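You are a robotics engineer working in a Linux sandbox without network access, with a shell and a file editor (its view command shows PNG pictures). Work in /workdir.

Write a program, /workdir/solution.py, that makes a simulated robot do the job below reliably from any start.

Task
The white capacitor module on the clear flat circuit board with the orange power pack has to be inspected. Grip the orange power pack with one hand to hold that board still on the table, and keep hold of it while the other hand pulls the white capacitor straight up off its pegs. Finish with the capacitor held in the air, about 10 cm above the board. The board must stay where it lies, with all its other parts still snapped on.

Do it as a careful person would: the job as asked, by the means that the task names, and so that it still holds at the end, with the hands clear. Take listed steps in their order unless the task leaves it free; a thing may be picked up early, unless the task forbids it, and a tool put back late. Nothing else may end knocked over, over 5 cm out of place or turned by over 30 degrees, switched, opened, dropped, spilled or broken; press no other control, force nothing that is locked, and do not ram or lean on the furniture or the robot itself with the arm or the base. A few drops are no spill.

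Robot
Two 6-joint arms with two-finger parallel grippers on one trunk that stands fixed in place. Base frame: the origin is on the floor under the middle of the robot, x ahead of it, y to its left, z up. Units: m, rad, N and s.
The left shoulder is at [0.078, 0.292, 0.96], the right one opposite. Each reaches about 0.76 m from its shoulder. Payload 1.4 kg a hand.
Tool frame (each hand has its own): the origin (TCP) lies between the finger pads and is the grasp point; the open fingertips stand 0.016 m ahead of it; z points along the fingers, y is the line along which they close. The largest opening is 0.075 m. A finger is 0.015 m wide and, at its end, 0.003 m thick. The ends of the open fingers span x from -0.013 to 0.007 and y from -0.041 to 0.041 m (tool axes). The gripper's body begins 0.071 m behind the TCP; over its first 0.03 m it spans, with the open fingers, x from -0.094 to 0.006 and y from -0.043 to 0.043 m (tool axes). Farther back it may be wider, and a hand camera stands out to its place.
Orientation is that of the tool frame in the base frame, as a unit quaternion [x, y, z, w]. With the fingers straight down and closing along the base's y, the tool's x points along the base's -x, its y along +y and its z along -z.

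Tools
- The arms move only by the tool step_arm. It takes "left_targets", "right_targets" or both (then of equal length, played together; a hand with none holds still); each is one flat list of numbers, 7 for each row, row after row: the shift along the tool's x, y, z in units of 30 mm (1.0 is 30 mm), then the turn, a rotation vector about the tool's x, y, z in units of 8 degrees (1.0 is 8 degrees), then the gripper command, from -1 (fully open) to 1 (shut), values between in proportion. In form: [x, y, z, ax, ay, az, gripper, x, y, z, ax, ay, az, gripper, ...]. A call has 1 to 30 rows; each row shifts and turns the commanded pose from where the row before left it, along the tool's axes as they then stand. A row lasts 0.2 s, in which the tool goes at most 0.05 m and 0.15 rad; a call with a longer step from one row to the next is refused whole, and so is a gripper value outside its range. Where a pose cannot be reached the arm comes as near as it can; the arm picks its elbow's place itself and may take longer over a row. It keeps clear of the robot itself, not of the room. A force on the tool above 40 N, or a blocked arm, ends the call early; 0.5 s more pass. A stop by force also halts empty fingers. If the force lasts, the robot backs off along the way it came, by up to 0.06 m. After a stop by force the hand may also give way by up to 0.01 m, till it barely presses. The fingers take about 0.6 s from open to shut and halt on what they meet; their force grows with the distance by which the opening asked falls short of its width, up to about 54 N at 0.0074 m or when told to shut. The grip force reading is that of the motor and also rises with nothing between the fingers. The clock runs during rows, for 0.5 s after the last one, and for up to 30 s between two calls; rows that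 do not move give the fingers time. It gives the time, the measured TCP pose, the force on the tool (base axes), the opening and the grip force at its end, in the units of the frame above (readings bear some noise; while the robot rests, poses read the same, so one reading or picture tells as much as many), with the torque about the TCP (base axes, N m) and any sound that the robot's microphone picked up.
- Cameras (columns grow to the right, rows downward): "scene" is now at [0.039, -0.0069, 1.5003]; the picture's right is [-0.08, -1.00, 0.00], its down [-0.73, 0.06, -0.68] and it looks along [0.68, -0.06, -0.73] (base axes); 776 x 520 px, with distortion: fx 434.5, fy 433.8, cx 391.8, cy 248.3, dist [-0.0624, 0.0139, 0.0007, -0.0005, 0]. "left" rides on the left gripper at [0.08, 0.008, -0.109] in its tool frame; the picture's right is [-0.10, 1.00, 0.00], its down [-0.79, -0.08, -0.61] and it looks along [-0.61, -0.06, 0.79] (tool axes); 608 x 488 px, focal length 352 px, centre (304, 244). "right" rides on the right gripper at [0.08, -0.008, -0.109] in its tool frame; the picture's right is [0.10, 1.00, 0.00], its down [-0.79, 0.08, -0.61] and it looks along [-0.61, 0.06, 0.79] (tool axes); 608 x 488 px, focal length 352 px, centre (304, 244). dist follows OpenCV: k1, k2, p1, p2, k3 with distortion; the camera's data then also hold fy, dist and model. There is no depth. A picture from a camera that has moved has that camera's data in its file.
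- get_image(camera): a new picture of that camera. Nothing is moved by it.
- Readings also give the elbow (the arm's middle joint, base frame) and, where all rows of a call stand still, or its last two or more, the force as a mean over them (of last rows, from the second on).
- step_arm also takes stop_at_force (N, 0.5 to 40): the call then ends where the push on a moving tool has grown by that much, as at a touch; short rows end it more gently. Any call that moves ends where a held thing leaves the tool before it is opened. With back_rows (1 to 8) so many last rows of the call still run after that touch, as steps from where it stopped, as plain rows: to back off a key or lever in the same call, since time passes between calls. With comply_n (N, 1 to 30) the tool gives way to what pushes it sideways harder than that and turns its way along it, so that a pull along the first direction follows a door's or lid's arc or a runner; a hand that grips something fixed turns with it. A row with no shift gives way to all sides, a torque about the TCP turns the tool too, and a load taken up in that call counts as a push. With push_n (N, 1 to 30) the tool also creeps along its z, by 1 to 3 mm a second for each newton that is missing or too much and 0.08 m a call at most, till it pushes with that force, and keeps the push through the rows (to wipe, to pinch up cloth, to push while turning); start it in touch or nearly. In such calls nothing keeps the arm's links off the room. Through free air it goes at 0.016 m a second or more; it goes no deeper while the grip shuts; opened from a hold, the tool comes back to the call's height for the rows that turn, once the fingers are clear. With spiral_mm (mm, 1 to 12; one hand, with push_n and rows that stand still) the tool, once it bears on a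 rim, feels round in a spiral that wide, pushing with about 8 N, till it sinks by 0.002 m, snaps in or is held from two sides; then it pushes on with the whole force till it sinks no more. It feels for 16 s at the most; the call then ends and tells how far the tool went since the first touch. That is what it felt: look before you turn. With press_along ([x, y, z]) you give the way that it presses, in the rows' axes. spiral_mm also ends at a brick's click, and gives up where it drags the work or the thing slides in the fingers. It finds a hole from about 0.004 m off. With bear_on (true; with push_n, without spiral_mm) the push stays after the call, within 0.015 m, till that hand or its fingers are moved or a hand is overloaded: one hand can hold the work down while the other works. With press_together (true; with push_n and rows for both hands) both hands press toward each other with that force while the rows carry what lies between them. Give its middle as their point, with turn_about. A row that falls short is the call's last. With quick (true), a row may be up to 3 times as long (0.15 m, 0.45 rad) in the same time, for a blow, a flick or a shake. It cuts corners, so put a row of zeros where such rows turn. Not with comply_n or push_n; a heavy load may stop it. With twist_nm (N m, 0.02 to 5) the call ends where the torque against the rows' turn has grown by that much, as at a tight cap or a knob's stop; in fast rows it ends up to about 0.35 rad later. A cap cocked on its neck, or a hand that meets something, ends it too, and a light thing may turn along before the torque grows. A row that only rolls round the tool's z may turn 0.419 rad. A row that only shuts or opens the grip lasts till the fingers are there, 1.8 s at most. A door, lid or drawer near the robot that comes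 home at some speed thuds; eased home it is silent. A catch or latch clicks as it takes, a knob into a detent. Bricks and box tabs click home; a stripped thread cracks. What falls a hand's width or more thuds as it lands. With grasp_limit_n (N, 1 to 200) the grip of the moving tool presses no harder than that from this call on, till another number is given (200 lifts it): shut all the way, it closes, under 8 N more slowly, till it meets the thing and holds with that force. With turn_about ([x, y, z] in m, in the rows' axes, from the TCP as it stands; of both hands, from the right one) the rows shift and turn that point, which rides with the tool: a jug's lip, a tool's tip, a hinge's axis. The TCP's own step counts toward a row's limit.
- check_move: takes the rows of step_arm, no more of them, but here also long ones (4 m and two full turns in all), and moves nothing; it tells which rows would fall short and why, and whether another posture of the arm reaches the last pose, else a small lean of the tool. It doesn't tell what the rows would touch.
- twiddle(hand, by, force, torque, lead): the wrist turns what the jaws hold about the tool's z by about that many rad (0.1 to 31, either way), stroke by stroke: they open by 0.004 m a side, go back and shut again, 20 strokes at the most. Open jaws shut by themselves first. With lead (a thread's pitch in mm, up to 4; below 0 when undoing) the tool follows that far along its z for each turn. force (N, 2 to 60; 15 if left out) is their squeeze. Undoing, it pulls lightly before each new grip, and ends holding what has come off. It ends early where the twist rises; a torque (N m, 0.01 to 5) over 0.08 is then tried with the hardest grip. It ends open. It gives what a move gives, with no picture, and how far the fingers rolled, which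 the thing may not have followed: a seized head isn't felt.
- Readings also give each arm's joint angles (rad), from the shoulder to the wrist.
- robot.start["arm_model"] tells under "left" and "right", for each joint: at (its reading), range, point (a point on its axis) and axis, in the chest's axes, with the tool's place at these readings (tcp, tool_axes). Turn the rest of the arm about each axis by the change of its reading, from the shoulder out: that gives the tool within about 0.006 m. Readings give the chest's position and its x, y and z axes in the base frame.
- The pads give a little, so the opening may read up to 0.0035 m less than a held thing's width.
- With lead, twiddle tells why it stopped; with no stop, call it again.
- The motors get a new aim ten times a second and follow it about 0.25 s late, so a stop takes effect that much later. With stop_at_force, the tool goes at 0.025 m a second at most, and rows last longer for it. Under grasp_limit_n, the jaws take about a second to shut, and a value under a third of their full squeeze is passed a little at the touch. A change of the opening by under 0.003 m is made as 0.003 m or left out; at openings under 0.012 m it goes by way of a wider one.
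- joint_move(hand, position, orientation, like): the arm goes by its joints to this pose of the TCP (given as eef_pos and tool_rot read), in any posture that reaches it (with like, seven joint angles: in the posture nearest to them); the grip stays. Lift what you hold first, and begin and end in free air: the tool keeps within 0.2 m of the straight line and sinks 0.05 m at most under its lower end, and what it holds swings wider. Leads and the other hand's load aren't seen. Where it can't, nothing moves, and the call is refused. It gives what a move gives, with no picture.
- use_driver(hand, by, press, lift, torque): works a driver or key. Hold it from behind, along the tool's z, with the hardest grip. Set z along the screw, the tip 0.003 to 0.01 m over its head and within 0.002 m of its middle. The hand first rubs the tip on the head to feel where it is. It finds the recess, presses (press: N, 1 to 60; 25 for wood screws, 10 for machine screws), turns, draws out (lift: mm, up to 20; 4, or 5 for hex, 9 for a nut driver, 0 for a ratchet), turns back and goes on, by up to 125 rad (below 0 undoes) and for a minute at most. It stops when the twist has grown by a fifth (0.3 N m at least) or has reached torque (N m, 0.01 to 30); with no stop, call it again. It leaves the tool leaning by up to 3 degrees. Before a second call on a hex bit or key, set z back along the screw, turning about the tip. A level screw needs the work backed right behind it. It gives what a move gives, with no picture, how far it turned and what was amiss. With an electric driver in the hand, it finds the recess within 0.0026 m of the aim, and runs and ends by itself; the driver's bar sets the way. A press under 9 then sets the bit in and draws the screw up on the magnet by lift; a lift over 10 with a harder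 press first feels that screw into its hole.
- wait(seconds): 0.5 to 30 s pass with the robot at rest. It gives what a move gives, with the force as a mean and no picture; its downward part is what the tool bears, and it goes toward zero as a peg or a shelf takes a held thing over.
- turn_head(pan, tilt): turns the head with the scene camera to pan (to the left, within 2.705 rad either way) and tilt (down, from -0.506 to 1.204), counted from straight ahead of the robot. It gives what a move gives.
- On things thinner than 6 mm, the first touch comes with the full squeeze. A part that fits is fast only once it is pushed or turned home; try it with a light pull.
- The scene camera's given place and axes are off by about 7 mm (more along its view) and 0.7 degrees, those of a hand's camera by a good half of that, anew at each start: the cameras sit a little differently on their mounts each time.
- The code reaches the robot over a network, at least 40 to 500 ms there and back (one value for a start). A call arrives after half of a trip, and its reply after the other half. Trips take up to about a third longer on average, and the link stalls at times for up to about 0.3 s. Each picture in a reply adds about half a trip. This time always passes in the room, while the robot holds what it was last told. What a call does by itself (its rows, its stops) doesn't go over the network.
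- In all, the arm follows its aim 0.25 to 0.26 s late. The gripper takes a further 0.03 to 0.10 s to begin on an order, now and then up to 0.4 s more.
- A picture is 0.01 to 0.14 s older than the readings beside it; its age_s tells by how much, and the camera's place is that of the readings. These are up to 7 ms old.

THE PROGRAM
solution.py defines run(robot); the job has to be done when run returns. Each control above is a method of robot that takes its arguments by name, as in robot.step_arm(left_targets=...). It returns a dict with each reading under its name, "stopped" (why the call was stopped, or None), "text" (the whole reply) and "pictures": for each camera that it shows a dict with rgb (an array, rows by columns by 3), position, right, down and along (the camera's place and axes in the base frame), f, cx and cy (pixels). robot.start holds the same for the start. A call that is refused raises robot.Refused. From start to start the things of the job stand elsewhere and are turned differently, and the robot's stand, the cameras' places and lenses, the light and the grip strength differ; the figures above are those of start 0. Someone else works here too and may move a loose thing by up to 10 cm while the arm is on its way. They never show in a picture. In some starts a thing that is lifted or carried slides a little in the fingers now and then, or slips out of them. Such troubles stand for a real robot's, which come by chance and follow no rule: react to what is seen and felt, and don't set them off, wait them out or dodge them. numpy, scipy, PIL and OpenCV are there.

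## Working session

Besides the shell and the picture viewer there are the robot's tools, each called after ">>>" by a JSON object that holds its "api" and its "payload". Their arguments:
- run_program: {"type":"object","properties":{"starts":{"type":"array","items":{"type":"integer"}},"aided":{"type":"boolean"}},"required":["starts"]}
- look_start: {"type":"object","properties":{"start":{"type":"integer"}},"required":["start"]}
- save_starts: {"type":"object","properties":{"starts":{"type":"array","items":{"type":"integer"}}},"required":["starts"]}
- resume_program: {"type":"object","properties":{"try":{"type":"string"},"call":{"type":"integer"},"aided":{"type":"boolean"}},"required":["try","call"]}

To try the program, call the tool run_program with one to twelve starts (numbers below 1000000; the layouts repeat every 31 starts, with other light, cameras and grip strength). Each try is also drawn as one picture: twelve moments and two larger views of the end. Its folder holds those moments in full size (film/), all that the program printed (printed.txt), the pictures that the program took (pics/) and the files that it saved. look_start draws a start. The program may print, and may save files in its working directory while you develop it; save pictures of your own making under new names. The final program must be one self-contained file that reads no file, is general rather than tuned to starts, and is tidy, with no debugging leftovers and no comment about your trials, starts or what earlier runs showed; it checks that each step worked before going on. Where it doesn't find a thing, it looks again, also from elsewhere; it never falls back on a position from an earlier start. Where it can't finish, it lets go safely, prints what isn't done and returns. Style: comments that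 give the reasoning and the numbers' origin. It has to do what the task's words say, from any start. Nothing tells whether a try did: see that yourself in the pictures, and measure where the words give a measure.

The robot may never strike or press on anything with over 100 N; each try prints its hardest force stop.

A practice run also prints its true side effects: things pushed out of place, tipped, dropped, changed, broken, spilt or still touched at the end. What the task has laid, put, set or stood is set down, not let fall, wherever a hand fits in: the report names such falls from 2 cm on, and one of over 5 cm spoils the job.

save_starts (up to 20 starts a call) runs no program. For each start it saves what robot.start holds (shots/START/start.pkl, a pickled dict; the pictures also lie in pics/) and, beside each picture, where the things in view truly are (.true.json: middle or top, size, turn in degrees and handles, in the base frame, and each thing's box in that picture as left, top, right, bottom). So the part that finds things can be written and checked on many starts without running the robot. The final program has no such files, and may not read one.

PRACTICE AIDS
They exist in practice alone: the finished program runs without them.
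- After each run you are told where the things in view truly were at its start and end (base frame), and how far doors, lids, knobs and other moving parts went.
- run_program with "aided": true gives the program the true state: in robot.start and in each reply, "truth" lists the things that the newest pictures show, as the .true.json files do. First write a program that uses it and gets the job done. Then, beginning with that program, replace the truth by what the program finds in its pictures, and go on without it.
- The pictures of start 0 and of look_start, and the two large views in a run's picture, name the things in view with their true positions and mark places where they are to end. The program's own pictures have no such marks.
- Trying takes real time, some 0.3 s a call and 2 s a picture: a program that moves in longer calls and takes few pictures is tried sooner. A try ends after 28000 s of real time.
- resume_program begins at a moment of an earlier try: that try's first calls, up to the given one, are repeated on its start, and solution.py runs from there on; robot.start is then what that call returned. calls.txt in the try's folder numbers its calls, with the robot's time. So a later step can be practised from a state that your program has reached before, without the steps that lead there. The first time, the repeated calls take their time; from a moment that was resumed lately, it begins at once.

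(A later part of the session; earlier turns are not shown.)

```bash
cd /workdir; for d in $(ls -d runs/* | tail -3); do echo $d; cat $d/printed.txt | sed -e "s/('capac[^)]*),//" | cut -c1-190; done
```

```text
runs/007_start0
1 left tip [-44.15 122.11 117.9 ] lag [-4.53  0.62 -2.1 ] [-0.18  0.33 -0.66] F [-5.7, 2.0, -1.6] M [0.02, 0.08, -0.07] gap 0.0749 0.1 None t 2.2
   cal [  78.49    7.21 -107.42]
   2 left look 34 35 tip [-45.01 123.3  119.19] rot [  3.01 -23.02  -3.84] o [545.54  54.16 798.77] yaw 22.52 E [ 3.96  0.01 -0.  ]
3 right tip [-84.44 -89.12  93.3 ] lag [-2.31 -1.02  3.3 ] [ 0.24 -0.18  0.03] F [-12.7, -6.6, -2.8] M [0.04, -0.05, 0.03] gap 0.0749 0.0 None t 7.0
   cal [  80.59  -11.31 -106.96]
   4 right look 36 39 tip [-85.95 -91.7   93.06] rot [ -0.1  -15.04   3.21] o [546.49  49.76 800.26] yaw 16.88 E [-1.06  0.92  0.  ]
5 right tip [-78.62 -88.24  43.54] lag [0.59 0.64 6.84] [ 0.43 -0.55  0.39] F [-5.5, -3.2, 1.5] M [0.07, 0.03, 0.06] gap 0.0749 0.2 None t 9.2
6 right tip [-80.94 -88.52  39.44] lag [1.5  1.39 6.28] [ 0.48 -0.46  0.49] F [2.7, 1.3, 1.3] M [-0.01, 0.06, 0.08] gap 0.0749 0.1 None t 10.7
   7 right look 27 32 tip [-81.13 -89.27  39.55] rot [ -0.2  -15.62  -0.01] o [546.13  50.55 800.16] yaw 17.01 E [-1.41  1.12  0.  ]
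8 right tip [-81.18 -89.75  39.15] lag [1.6  0.89 5.88] [ 0.52 -0.43  0.14] F [-2.7, -2.0, 0.7] M [0.0, 0.06, 0.04] gap 0.064 0.0 None t 13.3
9 right tip [-81.57 -88.86  24.94] lag [2.   1.18 8.82] [ 0.4  -0.33 -0.1 ] F [4.8, 1.7, 2.1] M [-0.02, 0.07, 0.02] gap 0.064 0.0 None t 15.0
10 right tip [-81.75 -89.45  19.54] lag [2.4  0.87 6.36] [ 0.25 -0.23 -0.13] F [3.7, 1.4, 1.2] M [0.0, 0.03, -0.05] gap 0.064 0.0 None t 16.2
   11 right look 20 22 tip [-82.14 -89.15  19.36] rot [ -0.24 -15.85   0.  ] o [546.58  50.36 800.35] yaw 17.03 E [-1.53  1.1   0.  ]
12 right tip [-81.84 -88.84  15.25] lag [2.43 1.06 7.12] [ 0.28 -0.47 -0.23] F [-0.1, 0.0, 2.6] M [-0.01, 0.04, 0.0] gap 0.064 0.1 None t 18.7
13 right tip [-82.4  -89.73  13.66] lag [2.23 0.06 5.52] [ 0.23 -0.23 -0.13] F [1.0, 1.1, 1.7] M [-0.09, 0.05, -0.03] gap 0.0528 5.3 None t 22.0
      truth [ ('circu', [0.54, 0.051, 0.804], 20.0, 0, [0.8, 0.807]), ('power', [0.508, -0.066, 0.816], 20.0, 0, [0.805, 0.828])]
14 right tip [-82.44 -89.19  13.76] lag [2.03 0.56 5.62] [ 0.23 -0.23 -0.13] F [1.8, 1.4, 2.7] M [-0.05, 0.02, -0.01] gap 0.0525 9.7 None t 23.6
      truth [ ('circu', [0.54, 0.051, 0.804], 20.0, 0, [0.8, 0.807]), ('power', [0.508, -0.066, 0.816], 20.0, 0, [0.805, 0.828])]
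15 right tip [-82.27 -89.79  13.46] lag [ 2.33  0.06 10.32] [ 0.15 -0.36 -0.26] F [5.2, 3.6, 4.8] M [-0.1, 0.0, -0.04] gap 0.0525 10.3 None t 25.1
      truth [ ('circu', [0.54, 0.051, 0.804], 20.0, 0, [0.8, 0.807]), ('power', [0.508, -0.066, 0.816], 20.0, 0, [0.805, 0.828])]
16 right tip [-82.27 -89.54  13.25] lag [ 2.23  0.26 15.12] [ 0.28 -0.47 -0.23] F [6.6, 3.7, 6.3] M [-0.16, 0.09, 0.01] gap 0.0525 9.8 None t 26.6
      truth [ ('circu', [0.54, 0.051, 0.804], 20.0, 0, [0.8, 0.807]), ('power', [0.508, -0.066, 0.816], 20.0, 0, [0.805, 0.828])]
17 right tip [-82.24 -89.55  12.75] lag [ 2.23  0.26 19.62] [ 0.3  -0.58 -0.24] F [5.6, 3.0, 8.1] M [-0.17, 0.1, -0.05] gap 0.0525 10.1 None t 28.1
      truth [ ('circu', [0.54, 0.051, 0.804], 20.0, 0, [0.8, 0.807]), ('power', [0.508, -0.066, 0.816], 20.0, 0, [0.805, 0.828])]
18 right tip [-82.37 -89.22  12.75] lag [ 1.93  0.56 19.62] [ 0.2  -0.82 -0.15] F [3.0, 1.4, 8.5] M [-0.04, 0.1, 0.0] gap 0.0525 15.6 None t 30.5
      truth [ ('circu', [0.54, 0.051, 0.804], 20.0, 0, [0.8, 0.807]), ('power', [0.508, -0.066, 0.816], 20.0, 0, [0.805, 0.828])]
19 right tip [-82.34 -89.44  12.65] lag [ 2.03  0.36 19.52] [ 0.2  -0.82 -0.15] F [-1.6, -1.4, 6.0] M [-0.04, 0.09, -0.03] gap 0.0522 20.8 None t 32.8
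      truth [ ('circu', [0.54, 0.051, 0.804], 20.0, 0, [0.8, 0.807]), ('power', [0.508, -0.066, 0.816], 20.0, 0, [0.805, 0.828])]
20 right tip [-82.27 -89.57  12.65] lag [ 2.13  0.26 19.52] [ 0.2  -0.82 -0.15] F [-2.2, -0.4, 6.2] M [-0.08, 0.11, 0.02] gap 0.0522 30.7 None t 35.1
      truth [ ('circu', [0.54, 0.051, 0.804], 20.0, 0, [0.8, 0.807]), ('power', [0.508, -0.066, 0.816], 20.0, 0, [0.805, 0.828])]
21 right tip [-82.18 -89.6   12.65] lag [ 2.23  0.26 19.52] [ 0.2  -0.82 -0.15] F [-1.3, -1.7, 5.9] M [-0.07, 0.07, 0.0] gap 0.0522 31.0 None t 37.4
      truth [ ('circu', [0.54, 0.051, 0.804], 20.0, 0, [0.8, 0.807]), ('power', [0.508, -0.066, 0.816], 20.0, 0, [0.805, 0.828])]
22 right tip [-82.21 -89.38  12.65] lag [ 2.13  0.46 19.52] [ 0.2  -0.82 -0.15] F [0.8, 0.2, 5.5] M [-0.13, 0.14, -0.01] gap 0.0518 52.0 None t 39.6
      truth [ ('circu', [0.54, 0.051, 0.804], 20.0, 0, [0.8, 0.807]), ('power', [0.508, -0.066, 0.816], 20.0, 0, [0.805, 0.828])]
   23 right look 15 18 tip [-81.98 -89.97  13.67] rot [ -0.21 -16.88   0.26] o [546.71  50.67 799.32] yaw 16.8 E [-1.45  0.79  0.  ]
runs/007_start1
1 left tip [-44.14 121.67 120.3 ] lag [-4.33  0.22  0.3 ] [-0.2   0.46 -0.68] F [-4.9, 1.8, -0.7] M [0.0, 0.04, -0.01] gap 0.0751 0.2 None t 2.0
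   cal [ 79.87   5.92 -95.13]
   2 left look 36 36 tip [-47.   123.92 117.85] rot [ -0.34 -18.63  -2.12] o [545.17 100.83 802.43] yaw 21.46 E [-0.91  2.72  0.  ]
3 right tip [-78.7  -89.35  96.79] lag [2.89 0.48 6.8 ] [ 1.08 -1.11  0.25] F [-6.9, -5.8, -0.1] M [0.07, -0.03, 0.07] gap 0.0751 0.0 None t 6.3
   cal [  82.47   -6.61 -110.68]
   4 right look 0 0 tip [-78.7  -89.35  96.78] rot [  0.67 -17.41   0.16] o [540.    99.99 800.  ] yaw 20.0 E [-0.  0. -0.]
5 right tip [-93.49 -92.32  13.23] lag [ -5.62  -5.84 -20.09] [-1.38  2.81  0.24] F [13.8, 7.9, 0.0] M [0.0, 0.11, 0.01] gap 0.0751 0.1 None t 7.5
6 right tip [-76.12 -87.45  53.08] lag [-1.13 -2.66 -6.99] [-0.43  1.09  0.36] F [-4.0, -3.7, -0.4] M [0.05, -0.05, 0.05] gap 0.0751 0.1 None t 8.3
   7 right look 31 33 tip [-81.22 -96.86  50.37] rot [ -0.94 -13.97   1.23] o [542.63 109.04 802.78] yaw 19.03 E [-2.68  3.25  0.  ]
8 right tip [-80.94 -96.9   50.77] lag [-0.93 -2.56 -6.59] [-0.58  0.84  0.1 ] F [0.7, -0.8, -1.7] M [0.02, 0.03, 0.04] gap 0.064 0.1 None t 10.2
9 right tip [-81.21 -89.79  21.82] lag [ 0.03 -3.02 -6.76] [-0.68  0.66  0.09] F [11.5, 7.2, 0.0] M [-0.05, 0.02, 0.01] gap 0.064 0.1 None t 12.1
10 right tip [-82.38 -89.39  21.53] lag [-0.22 -3.48 -7.24] [-0.81  0.59  0.08] F [5.7, 3.3, 0.0] M [-0.06, 0.05, 0.02] gap 0.064 0.0 None t 12.9
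   11 right look 20 24 tip [-82.75 -89.69  20.91] rot [ -0.61 -15.81  -0.14] o [542.41 109.49 803.39] yaw 19.26 E [-3.17  3.31  0.  ]
12 right tip [-81.18 -87.    16.  ] lag [-0.21 -1.39 -5.73] [-0.55  0.27 -0.06] F [7.3, 3.1, -0.4] M [-0.05, 0.04, 0.02] gap 0.064 0.1 None t 14.7
13 right tip [-82.06 -88.08  15.51] lag [-0.59 -0.61 -4.72] [-0.34  0.18 -0.19] F [3.4, 3.5, -0.5] M [-0.06, 0.01, -0.02] gap 0.064 0.0 None t 15.7
14 right tip [-82.53 -88.11  15.21] lag [-1.37 -0.02 -4.01] [-0.06  0.21 -0.08] F [1.3, 0.7, 0.2] M [-0.06, -0.02, -0.04] gap 0.064 0.0 None t 16.5
15 right tip [-83.2  -89.68  15.31] lag [-1.47 -1.62 -3.91] [-0.42  0.27 -0.13] F [-2.2, -1.9, 0.9] M [-0.03, -0.13, -0.02] gap 0.0522 7.1 None t 19.7
      truth [ ('circu', [0.54, 0.101, 0.804], 20.0, 0, [0.8, 0.807]), ('power', [0.508, -0.015, 0.816], 20.0, 0, [0.805, 0.828])]
16 right tip [-83.2  -89.68  15.31] lag [-1.47 -1.62 -3.91] [-0.42  0.27 -0.13] F [-2.7, -2.0, 0.1] M [-0.03, -0.12, 0.06] gap 0.0522 6.8 None t 21.0
      truth [ ('circu', [0.54, 0.101, 0.804], 20.0, 0, [0.8, 0.807]), ('power', [0.508, -0.015, 0.816], 20.0, 0, [0.805, 0.828])]
17 right tip [-83.04 -89.53  15.11] lag [-1.37 -1.42  0.89] [-0.42  0.27 -0.13] F [2.9, 2.2, 0.1] M [-0.08, 0.03, -0.02] gap 0.0522 7.2 None t 22.2
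      truth [ ('circu', [0.54, 0.101, 0.804], 20.0, 0, [0.8, 0.807]), ('power', [0.508, -0.015, 0.816], 20.0, 0, [0.805, 0.828])]
18 right tip [-82.91 -89.15  14.71] lag [-1.37 -1.02  5.49] [-0.42  0.27 -0.13] F [2.6, 1.9, 3.1] M [-0.09, 0.01, 0.04] gap 0.0522 7.1 None t 23.4
      truth [ ('circu', [0.54, 0.101, 0.804], 20.0, 0, [0.8, 0.807]), ('power', [0.508, -0.015, 0.816], 20.0, 0, [0.805, 0.828])]
19 right tip [-82.69 -89.64  14.41] lag [-1.07 -1.42 10.19] [-0.4   0.04 -0.03] F [4.0, 3.6, 4.4] M [-0.19, 0.07, -0.03] gap 0.0522 7.0 None t 24.6
      truth [ ('circu', [0.54, 0.101, 0.804], 20.0, 0, [0.8, 0.807]), ('power', [0.508, -0.015, 0.816], 20.0, 0, [0.805, 0.828])]
20 right tip [-82.74 -89.4   14.4 ] lag [-1.27 -1.22 10.19] [-0.36 -0.2  -0.03] F [3.9, 3.4, 4.0] M [-0.19, 0.08, -0.03] gap 0.0522 15.2 None t 26.6
      truth [ ('circu', [0.54, 0.101, 0.804], 20.0, 0, [0.8, 0.807]), ('power', [0.508, -0.015, 0.816], 20.0, 0, [0.805, 0.828])]
21 right tip [-82.62 -89.65  14.4 ] lag [-1.07 -1.42 10.19] [-0.36 -0.2  -0.03] F [4.0, 3.9, 4.0] M [-0.21, 0.14, -0.02] gap 0.0518 16.5 None t 28.6
      truth [ ('circu', [0.54, 0.101, 0.804], 20.0, 0, [0.8, 0.807]), ('power', [0.508, -0.015, 0.816], 20.0, 0, [0.805, 0.828])]
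22 right tip [-82.8  -89.34  14.5 ] lag [-1.37 -1.22 10.29] [-0.23 -0.3  -0.01] F [4.0, 2.0, 4.3] M [-0.14, 0.13, 0.0] gap 0.0518 27.4 None t 30.6
      truth [ ('circu', [0.54, 0.101, 0.804], 20.0, 0, [0.8, 0.807]), ('power', [0.508, -0.015, 0.816], 20.0, 0, [0.805, 0.828])]
   !! 23 ['heard: pop, pop']
23 right tip [-82.65 -89.43  15.  ] lag [-1.17 -1.22 10.79] [-0.36 -0.2  -0.03] F [-4.2, -3.2, 1.9] M [-0.08, -0.01, -0.05] gap 0.0511 31.2 None t 32.6
      truth [ ('circu', [0.54, 0.101, 0.804], 20.0, 0, [0.8, 0.807]), ('power', [0.508, -0.015, 0.816], 20.0, 1, [0.804, 0.828])]
24 right tip [-81.98 -89.83  17.9 ] lag [-0.47 -1.42 13.69] [-0.21 -0.41 -0.02] F [0.5, 1.8, 5.2] M [-0.2, -0.01, -0.05] gap 0.0496 48.3 None t 34.6
      truth [ ('circu', [0.54, 0.101, 0.804], 20.0, 0, [0.8, 0.807]), ('power', [0.509, -0.015, 0.818], 19.0, 4, [0.804, 0.833])]
   25 right look 15 25 tip [-83.29 -88.04  16.86] rot [  0.04 -18.05   0.18] o [544.54 108.43 804.42] yaw 19.3 E [-2.61  1.96  0.  ]
runs/007_start21
1 left tip [-42.66 120.05 120.9 ] lag [-2.53 -0.78  0.9 ] [-0.27 -0.05 -0.46] F [-8.7, 3.0, -3.1] M [-0.04, 0.0, 0.02] gap 0.0749 0.1 None t 2.0
   cal [  79.93   11.1  -108.58]
   2 left look 30 31 tip [-44.44 121.81 118.78] rot [  0.62 -19.57   2.52] o [586.22  44.58 802.1 ] yaw 16.97 E [-0.36  2.39  0.  ]
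3 right tip [-82.74 -88.72  95.86] lag [-0.89 -0.11  5.85] [ 0.41 -0.33 -0.01] F [-7.9, -4.9, -2.7] M [0.04, -0.03, 0.04] gap 0.0749 0.1 None t 6.5
   cal [  83.87   -8.21 -111.37]
   4 right look 41 43 tip [-83.02 -89.04  97.28] rot [  0.75 -24.74   0.27] o [591.04  50.16 798.58] yaw 19.56 E [ 0.47 -0.14  0.  ]
5 right tip [-78.09 -89.17  42.88] lag [2.73 0.94 8.71] [ 0.73 -0.76  0.17] F [5.2, 1.9, 1.9] M [-0.02, 0.12, 0.0] gap 0.0749 0.1 None t 8.2
6 right tip [-83.5  -88.8   35.05] lag [1.35 0.69 3.78] [ 0.49 -0.44  0.13] F [-0.3, -0.2, 0.6] M [0.03, 0.03, 0.04] gap 0.0749 0.0 None t 9.4
   7 right look 25 35 tip [-83.83 -89.3   35.06] rot [ -0.44 -23.42  -0.09] o [590.88  50.77 798.57] yaw 19.71 E [ 0.13 -0.05  0.  ]
8 right tip [-84.88 -89.4   32.56] lag [0.45 0.29 1.28] [ 0.35 -0.24  0.11] F [0.9, -0.7, 1.6] M [0.05, 0.06, -0.02] gap 0.064 0.0 None t 11.5
9 right tip [-80.59 -89.71  28.78] lag [1.95 0.17 8.05] [ 0.15 -0.47 -0.24] F [3.2, 1.7, 2.4] M [-0.04, 0.08, -0.01] gap 0.064 0.1 None t 12.7
10 right tip [-83.24 -88.39  18.18] lag [0.55 0.34 4.23] [ 0.09 -0.56 -0.22] F [2.1, 1.8, 1.0] M [-0.04, 0.06, -0.03] gap 0.064 0.0 None t 14.2
   11 right look 16 20 tip [-84.87 -88.39  18.94] rot [ -0.23 -23.87   0.03] o [592.3   51.29 797.8 ] yaw 19.75 E [-0.07  0.09  0.  ]
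12 right tip [-84.25 -89.41  14.54] lag [-1.34 -0.77  4.28] [-0.01 -0.26 -0.07] F [-6.8, -3.5, 0.7] M [-0.02, -0.03, -0.05] gap 0.064 0.1 None t 16.0
13 right tip [-79.75 -88.51  16.85] lag [0.56 0.41 6.63] [ 0.11 -0.4  -0.01] F [1.8, 0.6, 0.9] M [-0.07, 0.05, 0.01] gap 0.064 0.1 None t 17.0
14 right tip [-80.52 -88.78  13.85] lag [1.87 1.09 5.98] [ 0.2  -0.43  0.06] F [1.8, 1.4, 1.4] M [-0.06, 0.02, 0.0] gap 0.064 0.1 None t 18.1
15 right tip [-79.86 -89.92  13.45] lag [2.77 0.29 5.58] [ 0.04 -0.8   0.  ] F [0.7, 0.3, 1.3] M [-0.08, -0.07, -0.03] gap 0.0563 7.3 None t 21.0
      truth [ ('circu', [0.59, 0.05, 0.804], 20.0, 0, [0.8, 0.807]), ('power', [0.558, -0.066, 0.816], 20.0, 0, [0.805, 0.828])]
16 right tip [-79.89 -90.01  13.45] lag [2.77 0.19 5.58] [ 0.04 -0.8   0.  ] F [1.0, -0.2, 0.6] M [-0.11, -0.05, -0.01] gap 0.0563 7.6 None t 22.4
      truth [ ('circu', [0.59, 0.05, 0.804], 20.0, 0, [0.8, 0.807]), ('power', [0.558, -0.066, 0.816], 20.0, 0, [0.805, 0.828])]
17 right tip [-80.01 -88.24  13.55] lag [ 2.07  1.79 10.68] [ 0.12 -0.78  0.14] F [6.9, 3.3, 3.7] M [-0.12, 0.05, 0.03] gap 0.0563 6.7 None t 23.7
      truth [ ('circu', [0.59, 0.05, 0.804], 20.0, 0, [0.8, 0.807]), ('power', [0.558, -0.066, 0.816], 20.0, 0, [0.805, 0.828])]
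18 right tip [-79.76 -89.63  12.85] lag [ 2.77  0.59 14.98] [ 0.04 -0.8   0.  ] F [4.7, 2.5, 6.5] M [-0.23, 0.05, -0.06] gap 0.0563 6.5 None t 25.0
      truth [ ('circu', [0.59, 0.05, 0.804], 20.0, 0, [0.8, 0.807]), ('power', [0.558, -0.066, 0.816], 20.0, 0, [0.805, 0.828])]
19 right tip [-79.77 -89.36  12.36] lag [ 2.57  0.79 19.48] [ 0.21 -1.13  0.03] F [-2.8, -0.6, 6.7] M [-0.14, -0.06, -0.04] gap 0.0563 6.7 None t 26.2
      truth [ ('circu', [0.59, 0.05, 0.804], 20.0, 0, [0.8, 0.807]), ('power', [0.558, -0.066, 0.816], 20.0, 0, [0.805, 0.828])]
20 right tip [-79.59 -89.56  12.57] lag [ 2.77  0.69 19.68] [ 0.12 -1.26  0.01] F [2.6, 3.3, 5.1] M [-0.14, 0.09, 0.0] gap 0.056 14.5 None t 28.3
      truth [ ('circu', [0.59, 0.05, 0.804], 20.0, 0, [0.8, 0.807]), ('power', [0.558, -0.066, 0.816], 20.0, 0, [0.805, 0.828])]
21 right tip [-79.53 -89.69  12.57] lag [ 2.87  0.59 19.68] [ 0.12 -1.26  0.01] F [2.1, 1.4, 6.8] M [-0.14, 0.05, 0.0] gap 0.056 16.1 None t 30.3
      truth [ ('circu', [0.59, 0.05, 0.804], 20.0, 0, [0.8, 0.807]), ('power', [0.559, -0.066, 0.816], 20.0, 0, [0.805, 0.828])]
22 right tip [-79.42 -89.69  12.57] lag [ 2.97  0.59 19.68] [ 0.25 -1.24 -0.08] F [2.9, 0.8, 5.1] M [-0.17, 0.05, -0.03] gap 0.0556 26.1 None t 32.4
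      truth [ ('circu', [0.59, 0.05, 0.804], 20.0, 0, [0.8, 0.807]), ('power', [0.559, -0.066, 0.816], 20.0, 0, [0.805, 0.828])]
23 right tip [-79.39 -89.69  12.47] lag [ 2.97  0.59 19.58] [ 0.27 -1.35 -0.08] F [-2.9, -0.5, 5.1] M [-0.12, 0.03, -0.01] gap 0.0556 32.0 None t 34.4
      truth [ ('circu', [0.59, 0.05, 0.804], 20.0, 0, [0.8, 0.807]), ('power', [0.559, -0.066, 0.816], 20.0, 0, [0.805, 0.828])]
   !! 24 ['heard: pop, pop']
24 right tip [-78.55 -89.95  14.08] lag [ 3.77  0.69 21.18] [ 0.07 -1.64 -0.01] F [-0.4, -0.4, 6.2] M [-0.25, 0.01, -0.03] gap 0.0514 54.5 None t 36.5
      truth [ ('circu', [0.591, 0.051, 0.804], 20.0, 0, [0.8, 0.807]), ('power', [0.559, -0.065, 0.816], 20.0, 1, [0.804, 0.828])]
   25 right look 19 24 tip [-77.94 -89.41  13.49] rot [ -0.32 -25.76   0.46] o [592.82  50.35 798.4 ] yaw 19.36 E [ 0.17 -0.47 -0.  ]
```

```bash
cd /workdir; ls; ls dev runs; cat dev/base.py; cat dev/vis0.py
```

```text
dev
m.png
m2.png
ov1.png
ov2.png
pics
runs
shots
solution.py
start0
tools_overview.py
dev:
base.py
ctl0.py
exp1.py
mont.py
mount.py
poses.pkl
reach.py
t1.py
t2.py
t3.py
vis0.py

runs:
003_start0
004_start4
005_start0
006_start0
007_start0
007_start1
007_start21
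import numpy as np, cv2, pickle, json
from scipy.spatial.transform import Rotation as Rot
np.set_printoptions(precision=4, suppress=True, linewidth=200)
def down(yaw, pitch=0, roll=0):
    return (Rot.from_euler('z', yaw, degrees=True)*Rot.from_quat([0,1,0,0])*Rot.from_euler('y', pitch, degrees=True)*Rot.from_euler('x', roll, degrees=True)).as_matrix()
class Bot:
    def __init__(s, robot):
        s.r=robot; s.last=robot.start; s.log=[robot.start]
        s.cmd={h:s.pose(h) for h in('left','right')}
        s.grip={'left':-1,'right':-1}
    def pose(s,h): return np.array(s.last[h+'_eef_pos']), Rot.from_quat(s.last[h+'_tool_rot']).as_matrix()
    def call(s,name,**k):
        r=getattr(s.r,name)(**k); s.log.append(r)
        if 'left_eef_pos' in r: s.last=r
        return r
    def rows(s,h,p,R,n):
        p0,R0=s.cmd[h]; rv=Rot.from_matrix(R0.T@R).as_rotvec()/n; out=[]; Rc=R0
        for i in range(n):
            out+=list(Rc.T@(p-p0)/n/0.03)+list(np.degrees(rv)/8)+[s.grip[h]]
            Rc=Rc@Rot.from_rotvec(rv).as_matrix()
        return [float(x) for x in out]
    def go(s,step=0.03,hold=0,**t):
        kw={k:t.pop(k) for k in list(t) if k not in('left','right')}
        n=1
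        for h,(p,R) in t.items():
            p0,R0=s.cmd[h]
            n=max(n,int(np.ceil(np.linalg.norm(p-p0)/step)),int(np.ceil(Rot.from_matrix(R0.T@R).magnitude()/0.12)))
        a={h+'_targets':s.rows(h,np.array(p),R,n)+([0]*6+[s.grip[h]])*hold for h,(p,R) in t.items()}
        r=s.call('step_arm',**a,**kw)
        for h,(p,R) in t.items():
            s.cmd[h]=(np.array(p),R); pm,Rm=s.pose(h)
            print(len(s.log)-1,h,'cmd',np.array(p),'err mm',(pm-p)*1e3,'rot',np.degrees(Rot.from_matrix(Rm@R.T).as_rotvec()),'F',r[h+'_force'],'gap',r[h+'_finger_gap'],r[h+'_gripper_force'],'q',r[h+'_joint angles'],r['stopped'],list(r['pictures']),'t',r['clock'])
        return r
    def save(s): pickle.dump(s.log,open('log.pkl','wb'))
from scipy.optimize import least_squares
class Kin:
    def __init__(s,start,h):
        m=start['arm_model'][h]; s.use=[i for i,r in enumerate(m['range']) if r[1]>r[0]]
        A=np.array(start['chest axes']).T; o=np.array(start['chest position'])
        s.at=np.array(m['at'])[s.use]; s.lo,s.hi=np.array(m['range'])[s.use].T
        s.pt=np.array(m['point'])[s.use]@A.T+o; s.ax=np.array(m['axis'])[s.use]@A.T
        s.ax/=np.linalg.norm(s.ax,axis=1)[:,None]
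        s.p=A@np.array(m['tcp'])+o; s.R=Rot.from_matrix(A@np.array(m['tool_axes']).T).as_matrix()
    def fk(s,q):
        p,R=s.p,s.R
        for i in range(len(q)-1,-1,-1):
            M=cv2.Rodrigues(s.ax[i]*(q[i]-s.at[i]))[0]; p=M@(p-s.pt[i])+s.pt[i]; R=M@R
        return p,R
    def ik(s,p,R,q0=None,m=0.0):
        def f(q):
            a,B=s.fk(q); return np.r_[a-p,0.2*cv2.Rodrigues(B@R.T)[0].ravel()]
        r=least_squares(f,np.clip(s.at if q0 is None else q0,s.lo+m+1e-6,s.hi-m-1e-6),bounds=(s.lo+m,s.hi-m),xtol=1e-5)
        return r.x,np.linalg.norm(r.fun)
import numpy as np, cv2
from scipy.optimize import least_squares
from scipy.spatial.transform import Rotation as Rot
PITCH=0.028
FOOT={1:0.005,2:0.012}; THICK=0.0065
PURPLE,ORANGE,GOLD,STEEL,WHITE,SLATE,SAGE,BLACK,GREY=(95,40,88),(200,120,55),(215,170,100),(185,185,185),(205,203,195),(50,56,56),(125,135,130),(30,28,28),(135,135,142)
PARTS=[ # colour, layer, first stud, last stud
 (WHITE,1,(-1,3.5),(1,3.5)),
 (SLATE,1,(-1,-.5),(-1,1.5)),(SLATE,1,(2,-.5),(2,1.5)),(SLATE,1,(1,-3.5),(1,-1.5)),(SLATE,1,(2,-3.5),(2,-1.5)),
 (ORANGE,1,(0,-4.5),(2,-4.5)),
 (PURPLE,1,(1,2.5),(2,2.5)),(PURPLE,1,(0,.5),(1,.5)),(PURPLE,1,(-2,-1.5),(0,-1.5)),(PURPLE,1,(-2,-2.5),(-1,-2.5)),
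 (PURPLE,2,(1,.5),(1,2.5)),(PURPLE,2,(-1,-1.5),(-1,-.5)),(PURPLE,2,(2,-1.5),(2,-.5)),(PURPLE,2,(1,-3.5),(1,-2.5)),(PURPLE,2,(2,-4.5),(2,-3.5)),
 (SAGE,2,(-2,-4.5),(0,-4.5))]
def at(xy,w): return np.c_[xy,np.full(len(xy),w)]
def bar(a,b,half,cut):
    d=(b-a)/np.linalg.norm(b-a); n=np.array([-d[1],d[0]]); k=half-cut
    return np.array([b+d*k-n*half,b+d*half-n*k,b+d*half+n*k,b+d*k+n*half,a-d*k+n*half,a-d*half+n*k,a-d*half-n*k,a-d*k-n*half])
def disc(c,r):
    t=np.arange(12)*np.pi/6; return c+r*np.c_[np.cos(t),np.sin(t)]
def box(u0,u1,v0,v1): return np.array([[u0,v0],[u1,v0],[u1,v1],[u0,v1]])
def build():
    faces=[];marks=[]
    def solid(lo,hi,side,top):
        for i in range(len(lo)):
            j=(i+1)%len(lo); faces.append((np.array([lo[i],lo[j],hi[j],hi[i]]),side))
        faces.append((hi,top))
    def stud(c,w):
        faces.append((at(disc(c,.0046),w+.0003),STEEL)); solid(at(disc(c,.002)[::2],w),at(disc(c,.002)[::2],w+.003),STEEL,STEEL); marks.append([*c,w])
    top=FOOT[1]+THICK
    for o in (bar(np.array([-.083,-.126]),np.array([-.056,-.126]),.0098,.004),bar(np.array([-.056,-.126]),np.array([-.056,-.098]),.0098,.004)):
        faces.append((at(o,top),ORANGE))
    for c in [(-3,-4.5),(-2,-3.5)]: stud(np.array(c)*PITCH,top)
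    for colour,layer,a,b in PARTS:
        a,b=np.array(a)*PITCH,np.array(b)*PITCH; n=int(round(np.linalg.norm(b-a)/PITCH)); d=(b-a)/n
        w=FOOT[layer]+THICK
        if colour==PURPLE:
            o=bar(a,b,.0067,.0035); solid(at(o,FOOT[layer]),at(o,w),PURPLE,PURPLE)
            e=d/PITCH; f=np.array([-e[1],e[0]])
            for i in range(n):
                m=a+d*(i+.5); marks.append([*m,w])
                for k in(-1,0,1):
                    faces.append((at(m+box(-.0006,.0006,-.0042,.0042)@np.array([e,f])+e*k*.0028,w),GOLD))
            for i in range(n+1): stud(a+d*i,w)
        else:
            o=bar(a,b,.011,.006); solid(at(o,FOOT[layer]),at(o,w),GREY,WHITE)
            faces.append((at(bar(a,b,.0098,.0053),w),colour))
            stud(a,w);stud(b,w)
            e=d/PITCH; f=np.array([-e[1],e[0]])
            for k in(-1,1): faces.append((at((a+b)/2+box(-.0004,.0004,-.0075,.0075)@np.array([e,f])+e*k*.0202,w),BLACK if colour in(WHITE,ORANGE) else WHITE))
    solid(at(box(-.092,-.064,-.1165,-.0615),top),at(box(-.0895,-.0675,-.110,-.065),.026),ORANGE,ORANGE)
    c=np.array([-.080,-.077]); solid(at(disc(c,.0038),.027),at(disc(c,.003),.054),BLACK,BLACK)
    return faces,np.array(marks)
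FACES,MARKS=build()
VERTS=np.vstack([f for f,_ in FACES]); ENDS=np.cumsum([len(f) for f,_ in FACES])
def project(P,R,t,cam):
    X=P@R.T+t; return X[:,:2]/np.maximum(X[:,2:],1e-3)*cam['f']+[cam['cx'],cam['cy']]
def render(R,t,cam):
    h,w=cam['rgb'].shape[:2]; im=np.empty((2*h,2*w,3),np.uint8); im[:]=GREY
    px=np.round(np.clip(project(VERTS,R,t,cam)*2+.5,-8000,8000)*16).astype(np.int32)
    for q,(f,c) in zip(np.split(px,ENDS[:-1]),FACES):
        if cv2.contourArea(q,True)<0: cv2.fillPoly(im,[q],c,shift=4)
    return cv2.resize(im,(w,h),interpolation=cv2.INTER_AREA)
def feats(rgb,blur=0.8):
    L=np.log(cv2.GaussianBlur(rgb.astype(np.float32),(0,0),blur)+12)
    return np.dstack([L[...,0]-L[...,1],L[...,2]-L[...,1],0.35*L.mean(2)])
def match(F,R,t,cam,reach):
    S=feats(render(R,t,cam)); px=project(MARKS,R,t,cam); z=(MARKS@R.T+t)[:,2]; out=[]
    H,W=F.shape[:2]
    for i,(p,d) in enumerate(zip(px,z)):
        if d<0.03: continue
        r=int(np.clip(cam['f']*(0.009 if reach<8 else 0.016)/d,6,36)); x,y=np.round(p).astype(int)
        if not(r<=x<W-r and r<=y<H-r): continue
        x0,y0=max(x-r-reach,0),max(y-r-reach,0)
        m=cv2.matchTemplate(F[y0:y+r+reach+1,x0:x+r+reach+1],S[y-r:y+r+1,x-r:x+r+1],cv2.TM_CCOEFF_NORMED)
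        _,s,_,(a,b)=cv2.minMaxLoc(m)
        if s<0.5 or not(0<a<m.shape[1]-1 and 0<b<m.shape[0]-1): continue
        sub=lambda l,c,r_:(l-r_)/(2*(l-2*c+r_)-1e-9)
        out.append([i,p[0]+x0+a+r-x+sub(*m[b,a-1:a+2]),p[1]+y0+b+r-y+sub(*m[b-1:b+2,a]),s])
    return np.array(out).reshape(-1,4)
def refine(cam,R,t,reaches=(30,16,6,3,3)):
    F=feats(cam['rgb']); R0=R
    for reach in reaches:
        M=match(F,R,t,cam,reach)
        if len(M)<5: return R,t,M,np.zeros(0)
        P=MARKS[M[:,0].astype(int)]
        def res(x):
            Rn=cv2.Rodrigues(x[:3])[0]@R0
            return np.r_[((project(P,Rn,x[3:],cam)-M[:,1:3])*M[:,3:]**2).ravel(),x[:3]/0.1*sc]
        x=np.r_[cv2.Rodrigues(R@R0.T)[0].ravel(),t]
        for sc in (max(reach/3,.6),max(reach/12,.4)):
            x=least_squares(res,x,loss='cauchy',f_scale=sc,x_scale=[1,1,1,.2,.2,.2]).x
        R,t=cv2.Rodrigues(x[:3])[0]@R0,x[3:]
    return R,t,M,np.linalg.norm(project(P,R,t,cam)-M[:,1:3],axis=1)
```

```bash
cd /workdir; cat dev/ctl0.py; cat dev/exp1.py; cat dev/mont.py
```

```text
import pickle
np.set_printoptions(precision=2, suppress=True, linewidth=200)
def Rz(a): return Rot.from_euler('z',a).as_matrix()
def Ry(a): return Rot.from_euler('y',a).as_matrix()
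def Rx(a): return Rot.from_euler('x',a).as_matrix()
def rv(R): return Rot.from_matrix(R).as_rotvec()
def leaning(l,roll=0): return Rx(np.radians(roll))@Ry(np.pi-np.radians(l))
TIP=np.array([0.0055,0,0.016])
def tips(grey,Rc,pc,cam,gap):
    out=[]
    for sy in(-1,1):
        X=Rc.T@(TIP+[0,sy*gap/2,0]-pc); u=X[:2]/X[2]*cam['f']+[cam['cx'],cam['cy']]
        x0,y0=int(u[0])-45,int(u[1])-35; Z=4
        W=cv2.resize(cv2.GaussianBlur(grey,(0,0),0.7)[y0:y0+100,x0:x0+90],None,fx=Z,fy=Z,interpolation=cv2.INTER_LINEAR)
        dark=np.percentile(W[-30*Z:],15); light=np.median(W[10*Z:45*Z])
        if light<1.8*dark+10: return None
        m=cv2.morphologyEx((W<(dark+light)/2).astype(np.uint8),cv2.MORPH_OPEN,cv2.getStructuringElement(cv2.MORPH_ELLIPSE,(3*Z+1,3*Z+1)))
        n,lab=cv2.connectedComponents(m); k=np.bincount(lab[-1],minlength=2)[1:].argmax()+1; m=lab==k
        top=np.flatnonzero(m.any(1))[0]
        if top==0 or top+13*Z>len(m): return None
        rows=[np.flatnonzero(m[r]) for r in range(top+8*Z,top+13*Z)]
        inner=np.mean([r[-1]+.5 if sy<0 else r[0]-.5 for r in rows]); wid=np.mean([len(r) for r in rows])/Z
        if not 13<wid<20: return None
        out.append([x0+(inner+.5)/Z-.5,y0+top/Z-.5])
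    def res(d):
        r=[]
        for sy,(u,v) in zip((-1,1),out):
            A=Rc.T@(TIP+[0,sy*(gap/2+.001),0]-pc-d); B=Rc.T@(TIP+[-0.005,sy*gap/2,0]-pc-d)
            r+=[A[1]/A[2]*cam['f']+cam['cy']-v,B[0]/B[2]*cam['f']+cam['cx']-u]
        return r
    s=least_squares(res,np.zeros(3),x_scale=1e-3)
    return pc+s.x if np.abs(s.fun).max()<2 else None
class Rig:
    def __init__(s,robot): s.r=robot; s.now=robot.start; s.log=[robot.start]
    def call(s,name,**k):
        r=getattr(s.r,name)(**k); s.log.append(r)
        if 'left_eef_pos' in r: s.now=r
        if name=='step_arm':
            extra=[l for l in r['text'].split('\n') if not any(l.startswith(p) for p in('clock','left_','right_','chest','head','left joints','right joints'))]
            if extra: print('   !!',len(s.log)-1,extra)
        return r
class Hand:
    def __init__(s,rig,h):
        s.rig,s.h=rig,h; s.grip=-1; s.cmd=s.pose()
        c=rig.now['pictures'].get(h) or s.picture(); p,R=s.pose()
        s.Rc=R.T@np.c_[c['right'],c['down'],c['along']]; s.pc0=s.pc=R.T@(c['position']-p); s.bright=c['rgb'].mean(2).astype(np.float32); s.cal=False
        s.E=np.eye(3)
    def pose(s): return np.array(s.rig.now[s.h+'_eef_pos']),Rot.from_quat(s.rig.now[s.h+'_tool_rot']).as_matrix()
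    def read(s,k): return s.rig.now[s.h+'_'+k]
    def picture(s): return s.rig.call('get_image',camera=s.h)['pictures'][s.h]
    def goal(s,tip,R): return s.o+Rz(s.yaw)@(np.array(tip)-R@TIP),s.E.T@Rz(s.yaw)@R
    def rows(s,p,R,n):
        p0,R0=s.cmd; r=rv(R0.T@R)/n; out=[]
        for i in range(n):
            out+=[*(R0.T@(p-p0)/n/0.03),*(np.degrees(r)/8),s.grip]; R0=R0@Rot.from_rotvec(r).as_matrix()
        return [float(x) for x in out]
    def move(s,p,R,step=0.03,hold=0,**kw):
        n=int(np.ceil(max(np.linalg.norm(p-s.cmd[0])/step,np.linalg.norm(rv(s.cmd[1].T@R))/0.12,1)))
        r=s.rig.call('step_arm',**{s.h+'_targets':s.rows(p,R,n)+([0]*6+[s.grip])*hold},**kw); s.cmd=(p,R); r["cmd_"+s.h]=(p,R)
        pm,Rm=s.pose()
        print(len(s.rig.log)-1,s.h,'tip',s.tip()*1e3,'lag',(pm-p)*1e3,np.degrees(rv(Rm@R.T)),'F',s.read('force'),'M',s.read('moment'),'gap',s.read('finger_gap'),s.read('gripper_force'),r['stopped'],'t',r['clock'])
        if r['stopped'] or 'out of reach' in r['text']: s.cmd=s.pose()
        return r
    def tip(s):
        p,R=s.pose(); return Rz(s.yaw).T@(p-s.o+s.E@R@TIP)
    def settle(s,p,R,step=0.03,tol=0.0008,n=4,**kw):
        for i in range(n):
            pm,Rm=s.pose(); e=p-pm; er=R@Rm.T
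            if np.linalg.norm(e)<tol and np.linalg.norm(rv(er))<0.015: break
            s.move(s.cmd[0]+e,er@s.cmd[1],step if np.linalg.norm(e)>0.008 else 0.002,**kw)
    def look(s,update=True):
        c=s.picture(); p,Rm=s.pose()
        if not s.cal and s.read('finger_gap')>0.074:
            s.bright=np.maximum(s.bright,c['rgb'].mean(2).astype(np.float32)); pc=tips(s.bright,s.Rc,s.pc0,c,s.read('finger_gap'))
            print('   cal',None if pc is None else pc*1e3)
            if pc is not None: s.pc=pc; s.cal=True
        Rt=s.E@Rm; A=(Rt@s.Rc).T
        R,t,M,e=refine(c,A@Rz(s.yaw),A@(s.o-p-Rt@s.pc))
        Rb=R.T@s.Rc.T; pb=-R.T@t-Rb@s.pc   # tool in the board's frame
        B=Rm@Rb.T; yaw=np.arctan2(B[1,0]-B[0,1],B[0,0]+B[1,1])
        o=p-Rz(yaw)@pb; E=Rz(yaw)@B.T
        print('  ',len(s.rig.log)-1,s.h,'look',(e<1.2).sum(),len(e),'tip',(pb+Rb@TIP)*1e3,'rot',np.degrees(rv(Rb@Ry(np.pi).T)),'o',o*1e3,'yaw',round(np.degrees(yaw),2),'E',np.degrees(rv(E)))
        if update and (e<1.2).sum()>=8: s.o,s.yaw,s.E=o,yaw,E
    def opening(s,g,hold=2,**kw):
        s.grip=float(1-2*g/0.075); s.move(*s.cmd,hold=hold,**kw)
def truth(rig):
    print('      truth',[(t['name'][:5],t['centre'],t['yaw'],t['tilt'],t['foot_top_z']) for t in sorted(rig.log[-1].get('truth',[]),key=lambda t:t['name']) if t['name'] in('circuit board','capacitor module','power pack')])
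def run(robot):
    rig=Rig(robot); L,R=Hand(rig,'left'),Hand(rig,'right')
    T={t['name']:t for t in robot.start['truth']}
    for h in(L,R): h.o=np.r_[T['circuit board']['centre'][:2],0.8]; h.yaw=np.radians(T['circuit board']['yaw'])
    try:
        RL=leaning(22); RR=leaning(24 if R.o[0]>0.56 else 16)
        L.move(*L.goal([-0.04,0.12,0.12],RL)); L.look()
        R.move(*R.goal([-0.082,-0.089,0.09],RR)); R.look()
        R.settle(*R.goal([-0.082,-0.089,0.04],RR),n=2); R.look()
        R.opening(0.064)
        R.settle(*R.goal([-0.082,-0.089,0.022],RR),step=0.005,n=2); R.look()
        R.settle(*R.goal([-0.082,-0.089,0.0145],RR),step=0.005,n=3)
        R.opening(0,hold=8,grasp_limit_n=5); truth(rig)
        R.opening(0,hold=3,grasp_limit_n=10); truth(rig)
        for i in range(3):
            R.move(R.cmd[0]-[0,0,0.005],R.cmd[1],step=0.002);truth(rig)
        for f in (15,20,30,40,200):
            R.opening(0,hold=6,grasp_limit_n=f); truth(rig)
        R.look(False)
    finally: pickle.dump(rig.log,open('log.pkl','wb'))
import sys,cv2,numpy as np
out,cols,scale=sys.argv[1],int(sys.argv[2]),float(sys.argv[3])
ims=[]
for f in sys.argv[4:]:
    im=cv2.imread(f); im=cv2.resize(im,(int(608*scale),int(488*scale)),interpolation=cv2.INTER_AREA if scale<1 else cv2.INTER_CUBIC)
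    cv2.putText(im,f.replace('runs/','').replace('pics/','')[-34:],(3,14),0,0.45,(0,255,255),1); ims.append(im)
while len(ims)%cols: ims.append(ims[0]*0)
cv2.imwrite(out,np.vstack([np.hstack(ims[i:i+cols]) for i in range(0,len(ims),cols)]))
```

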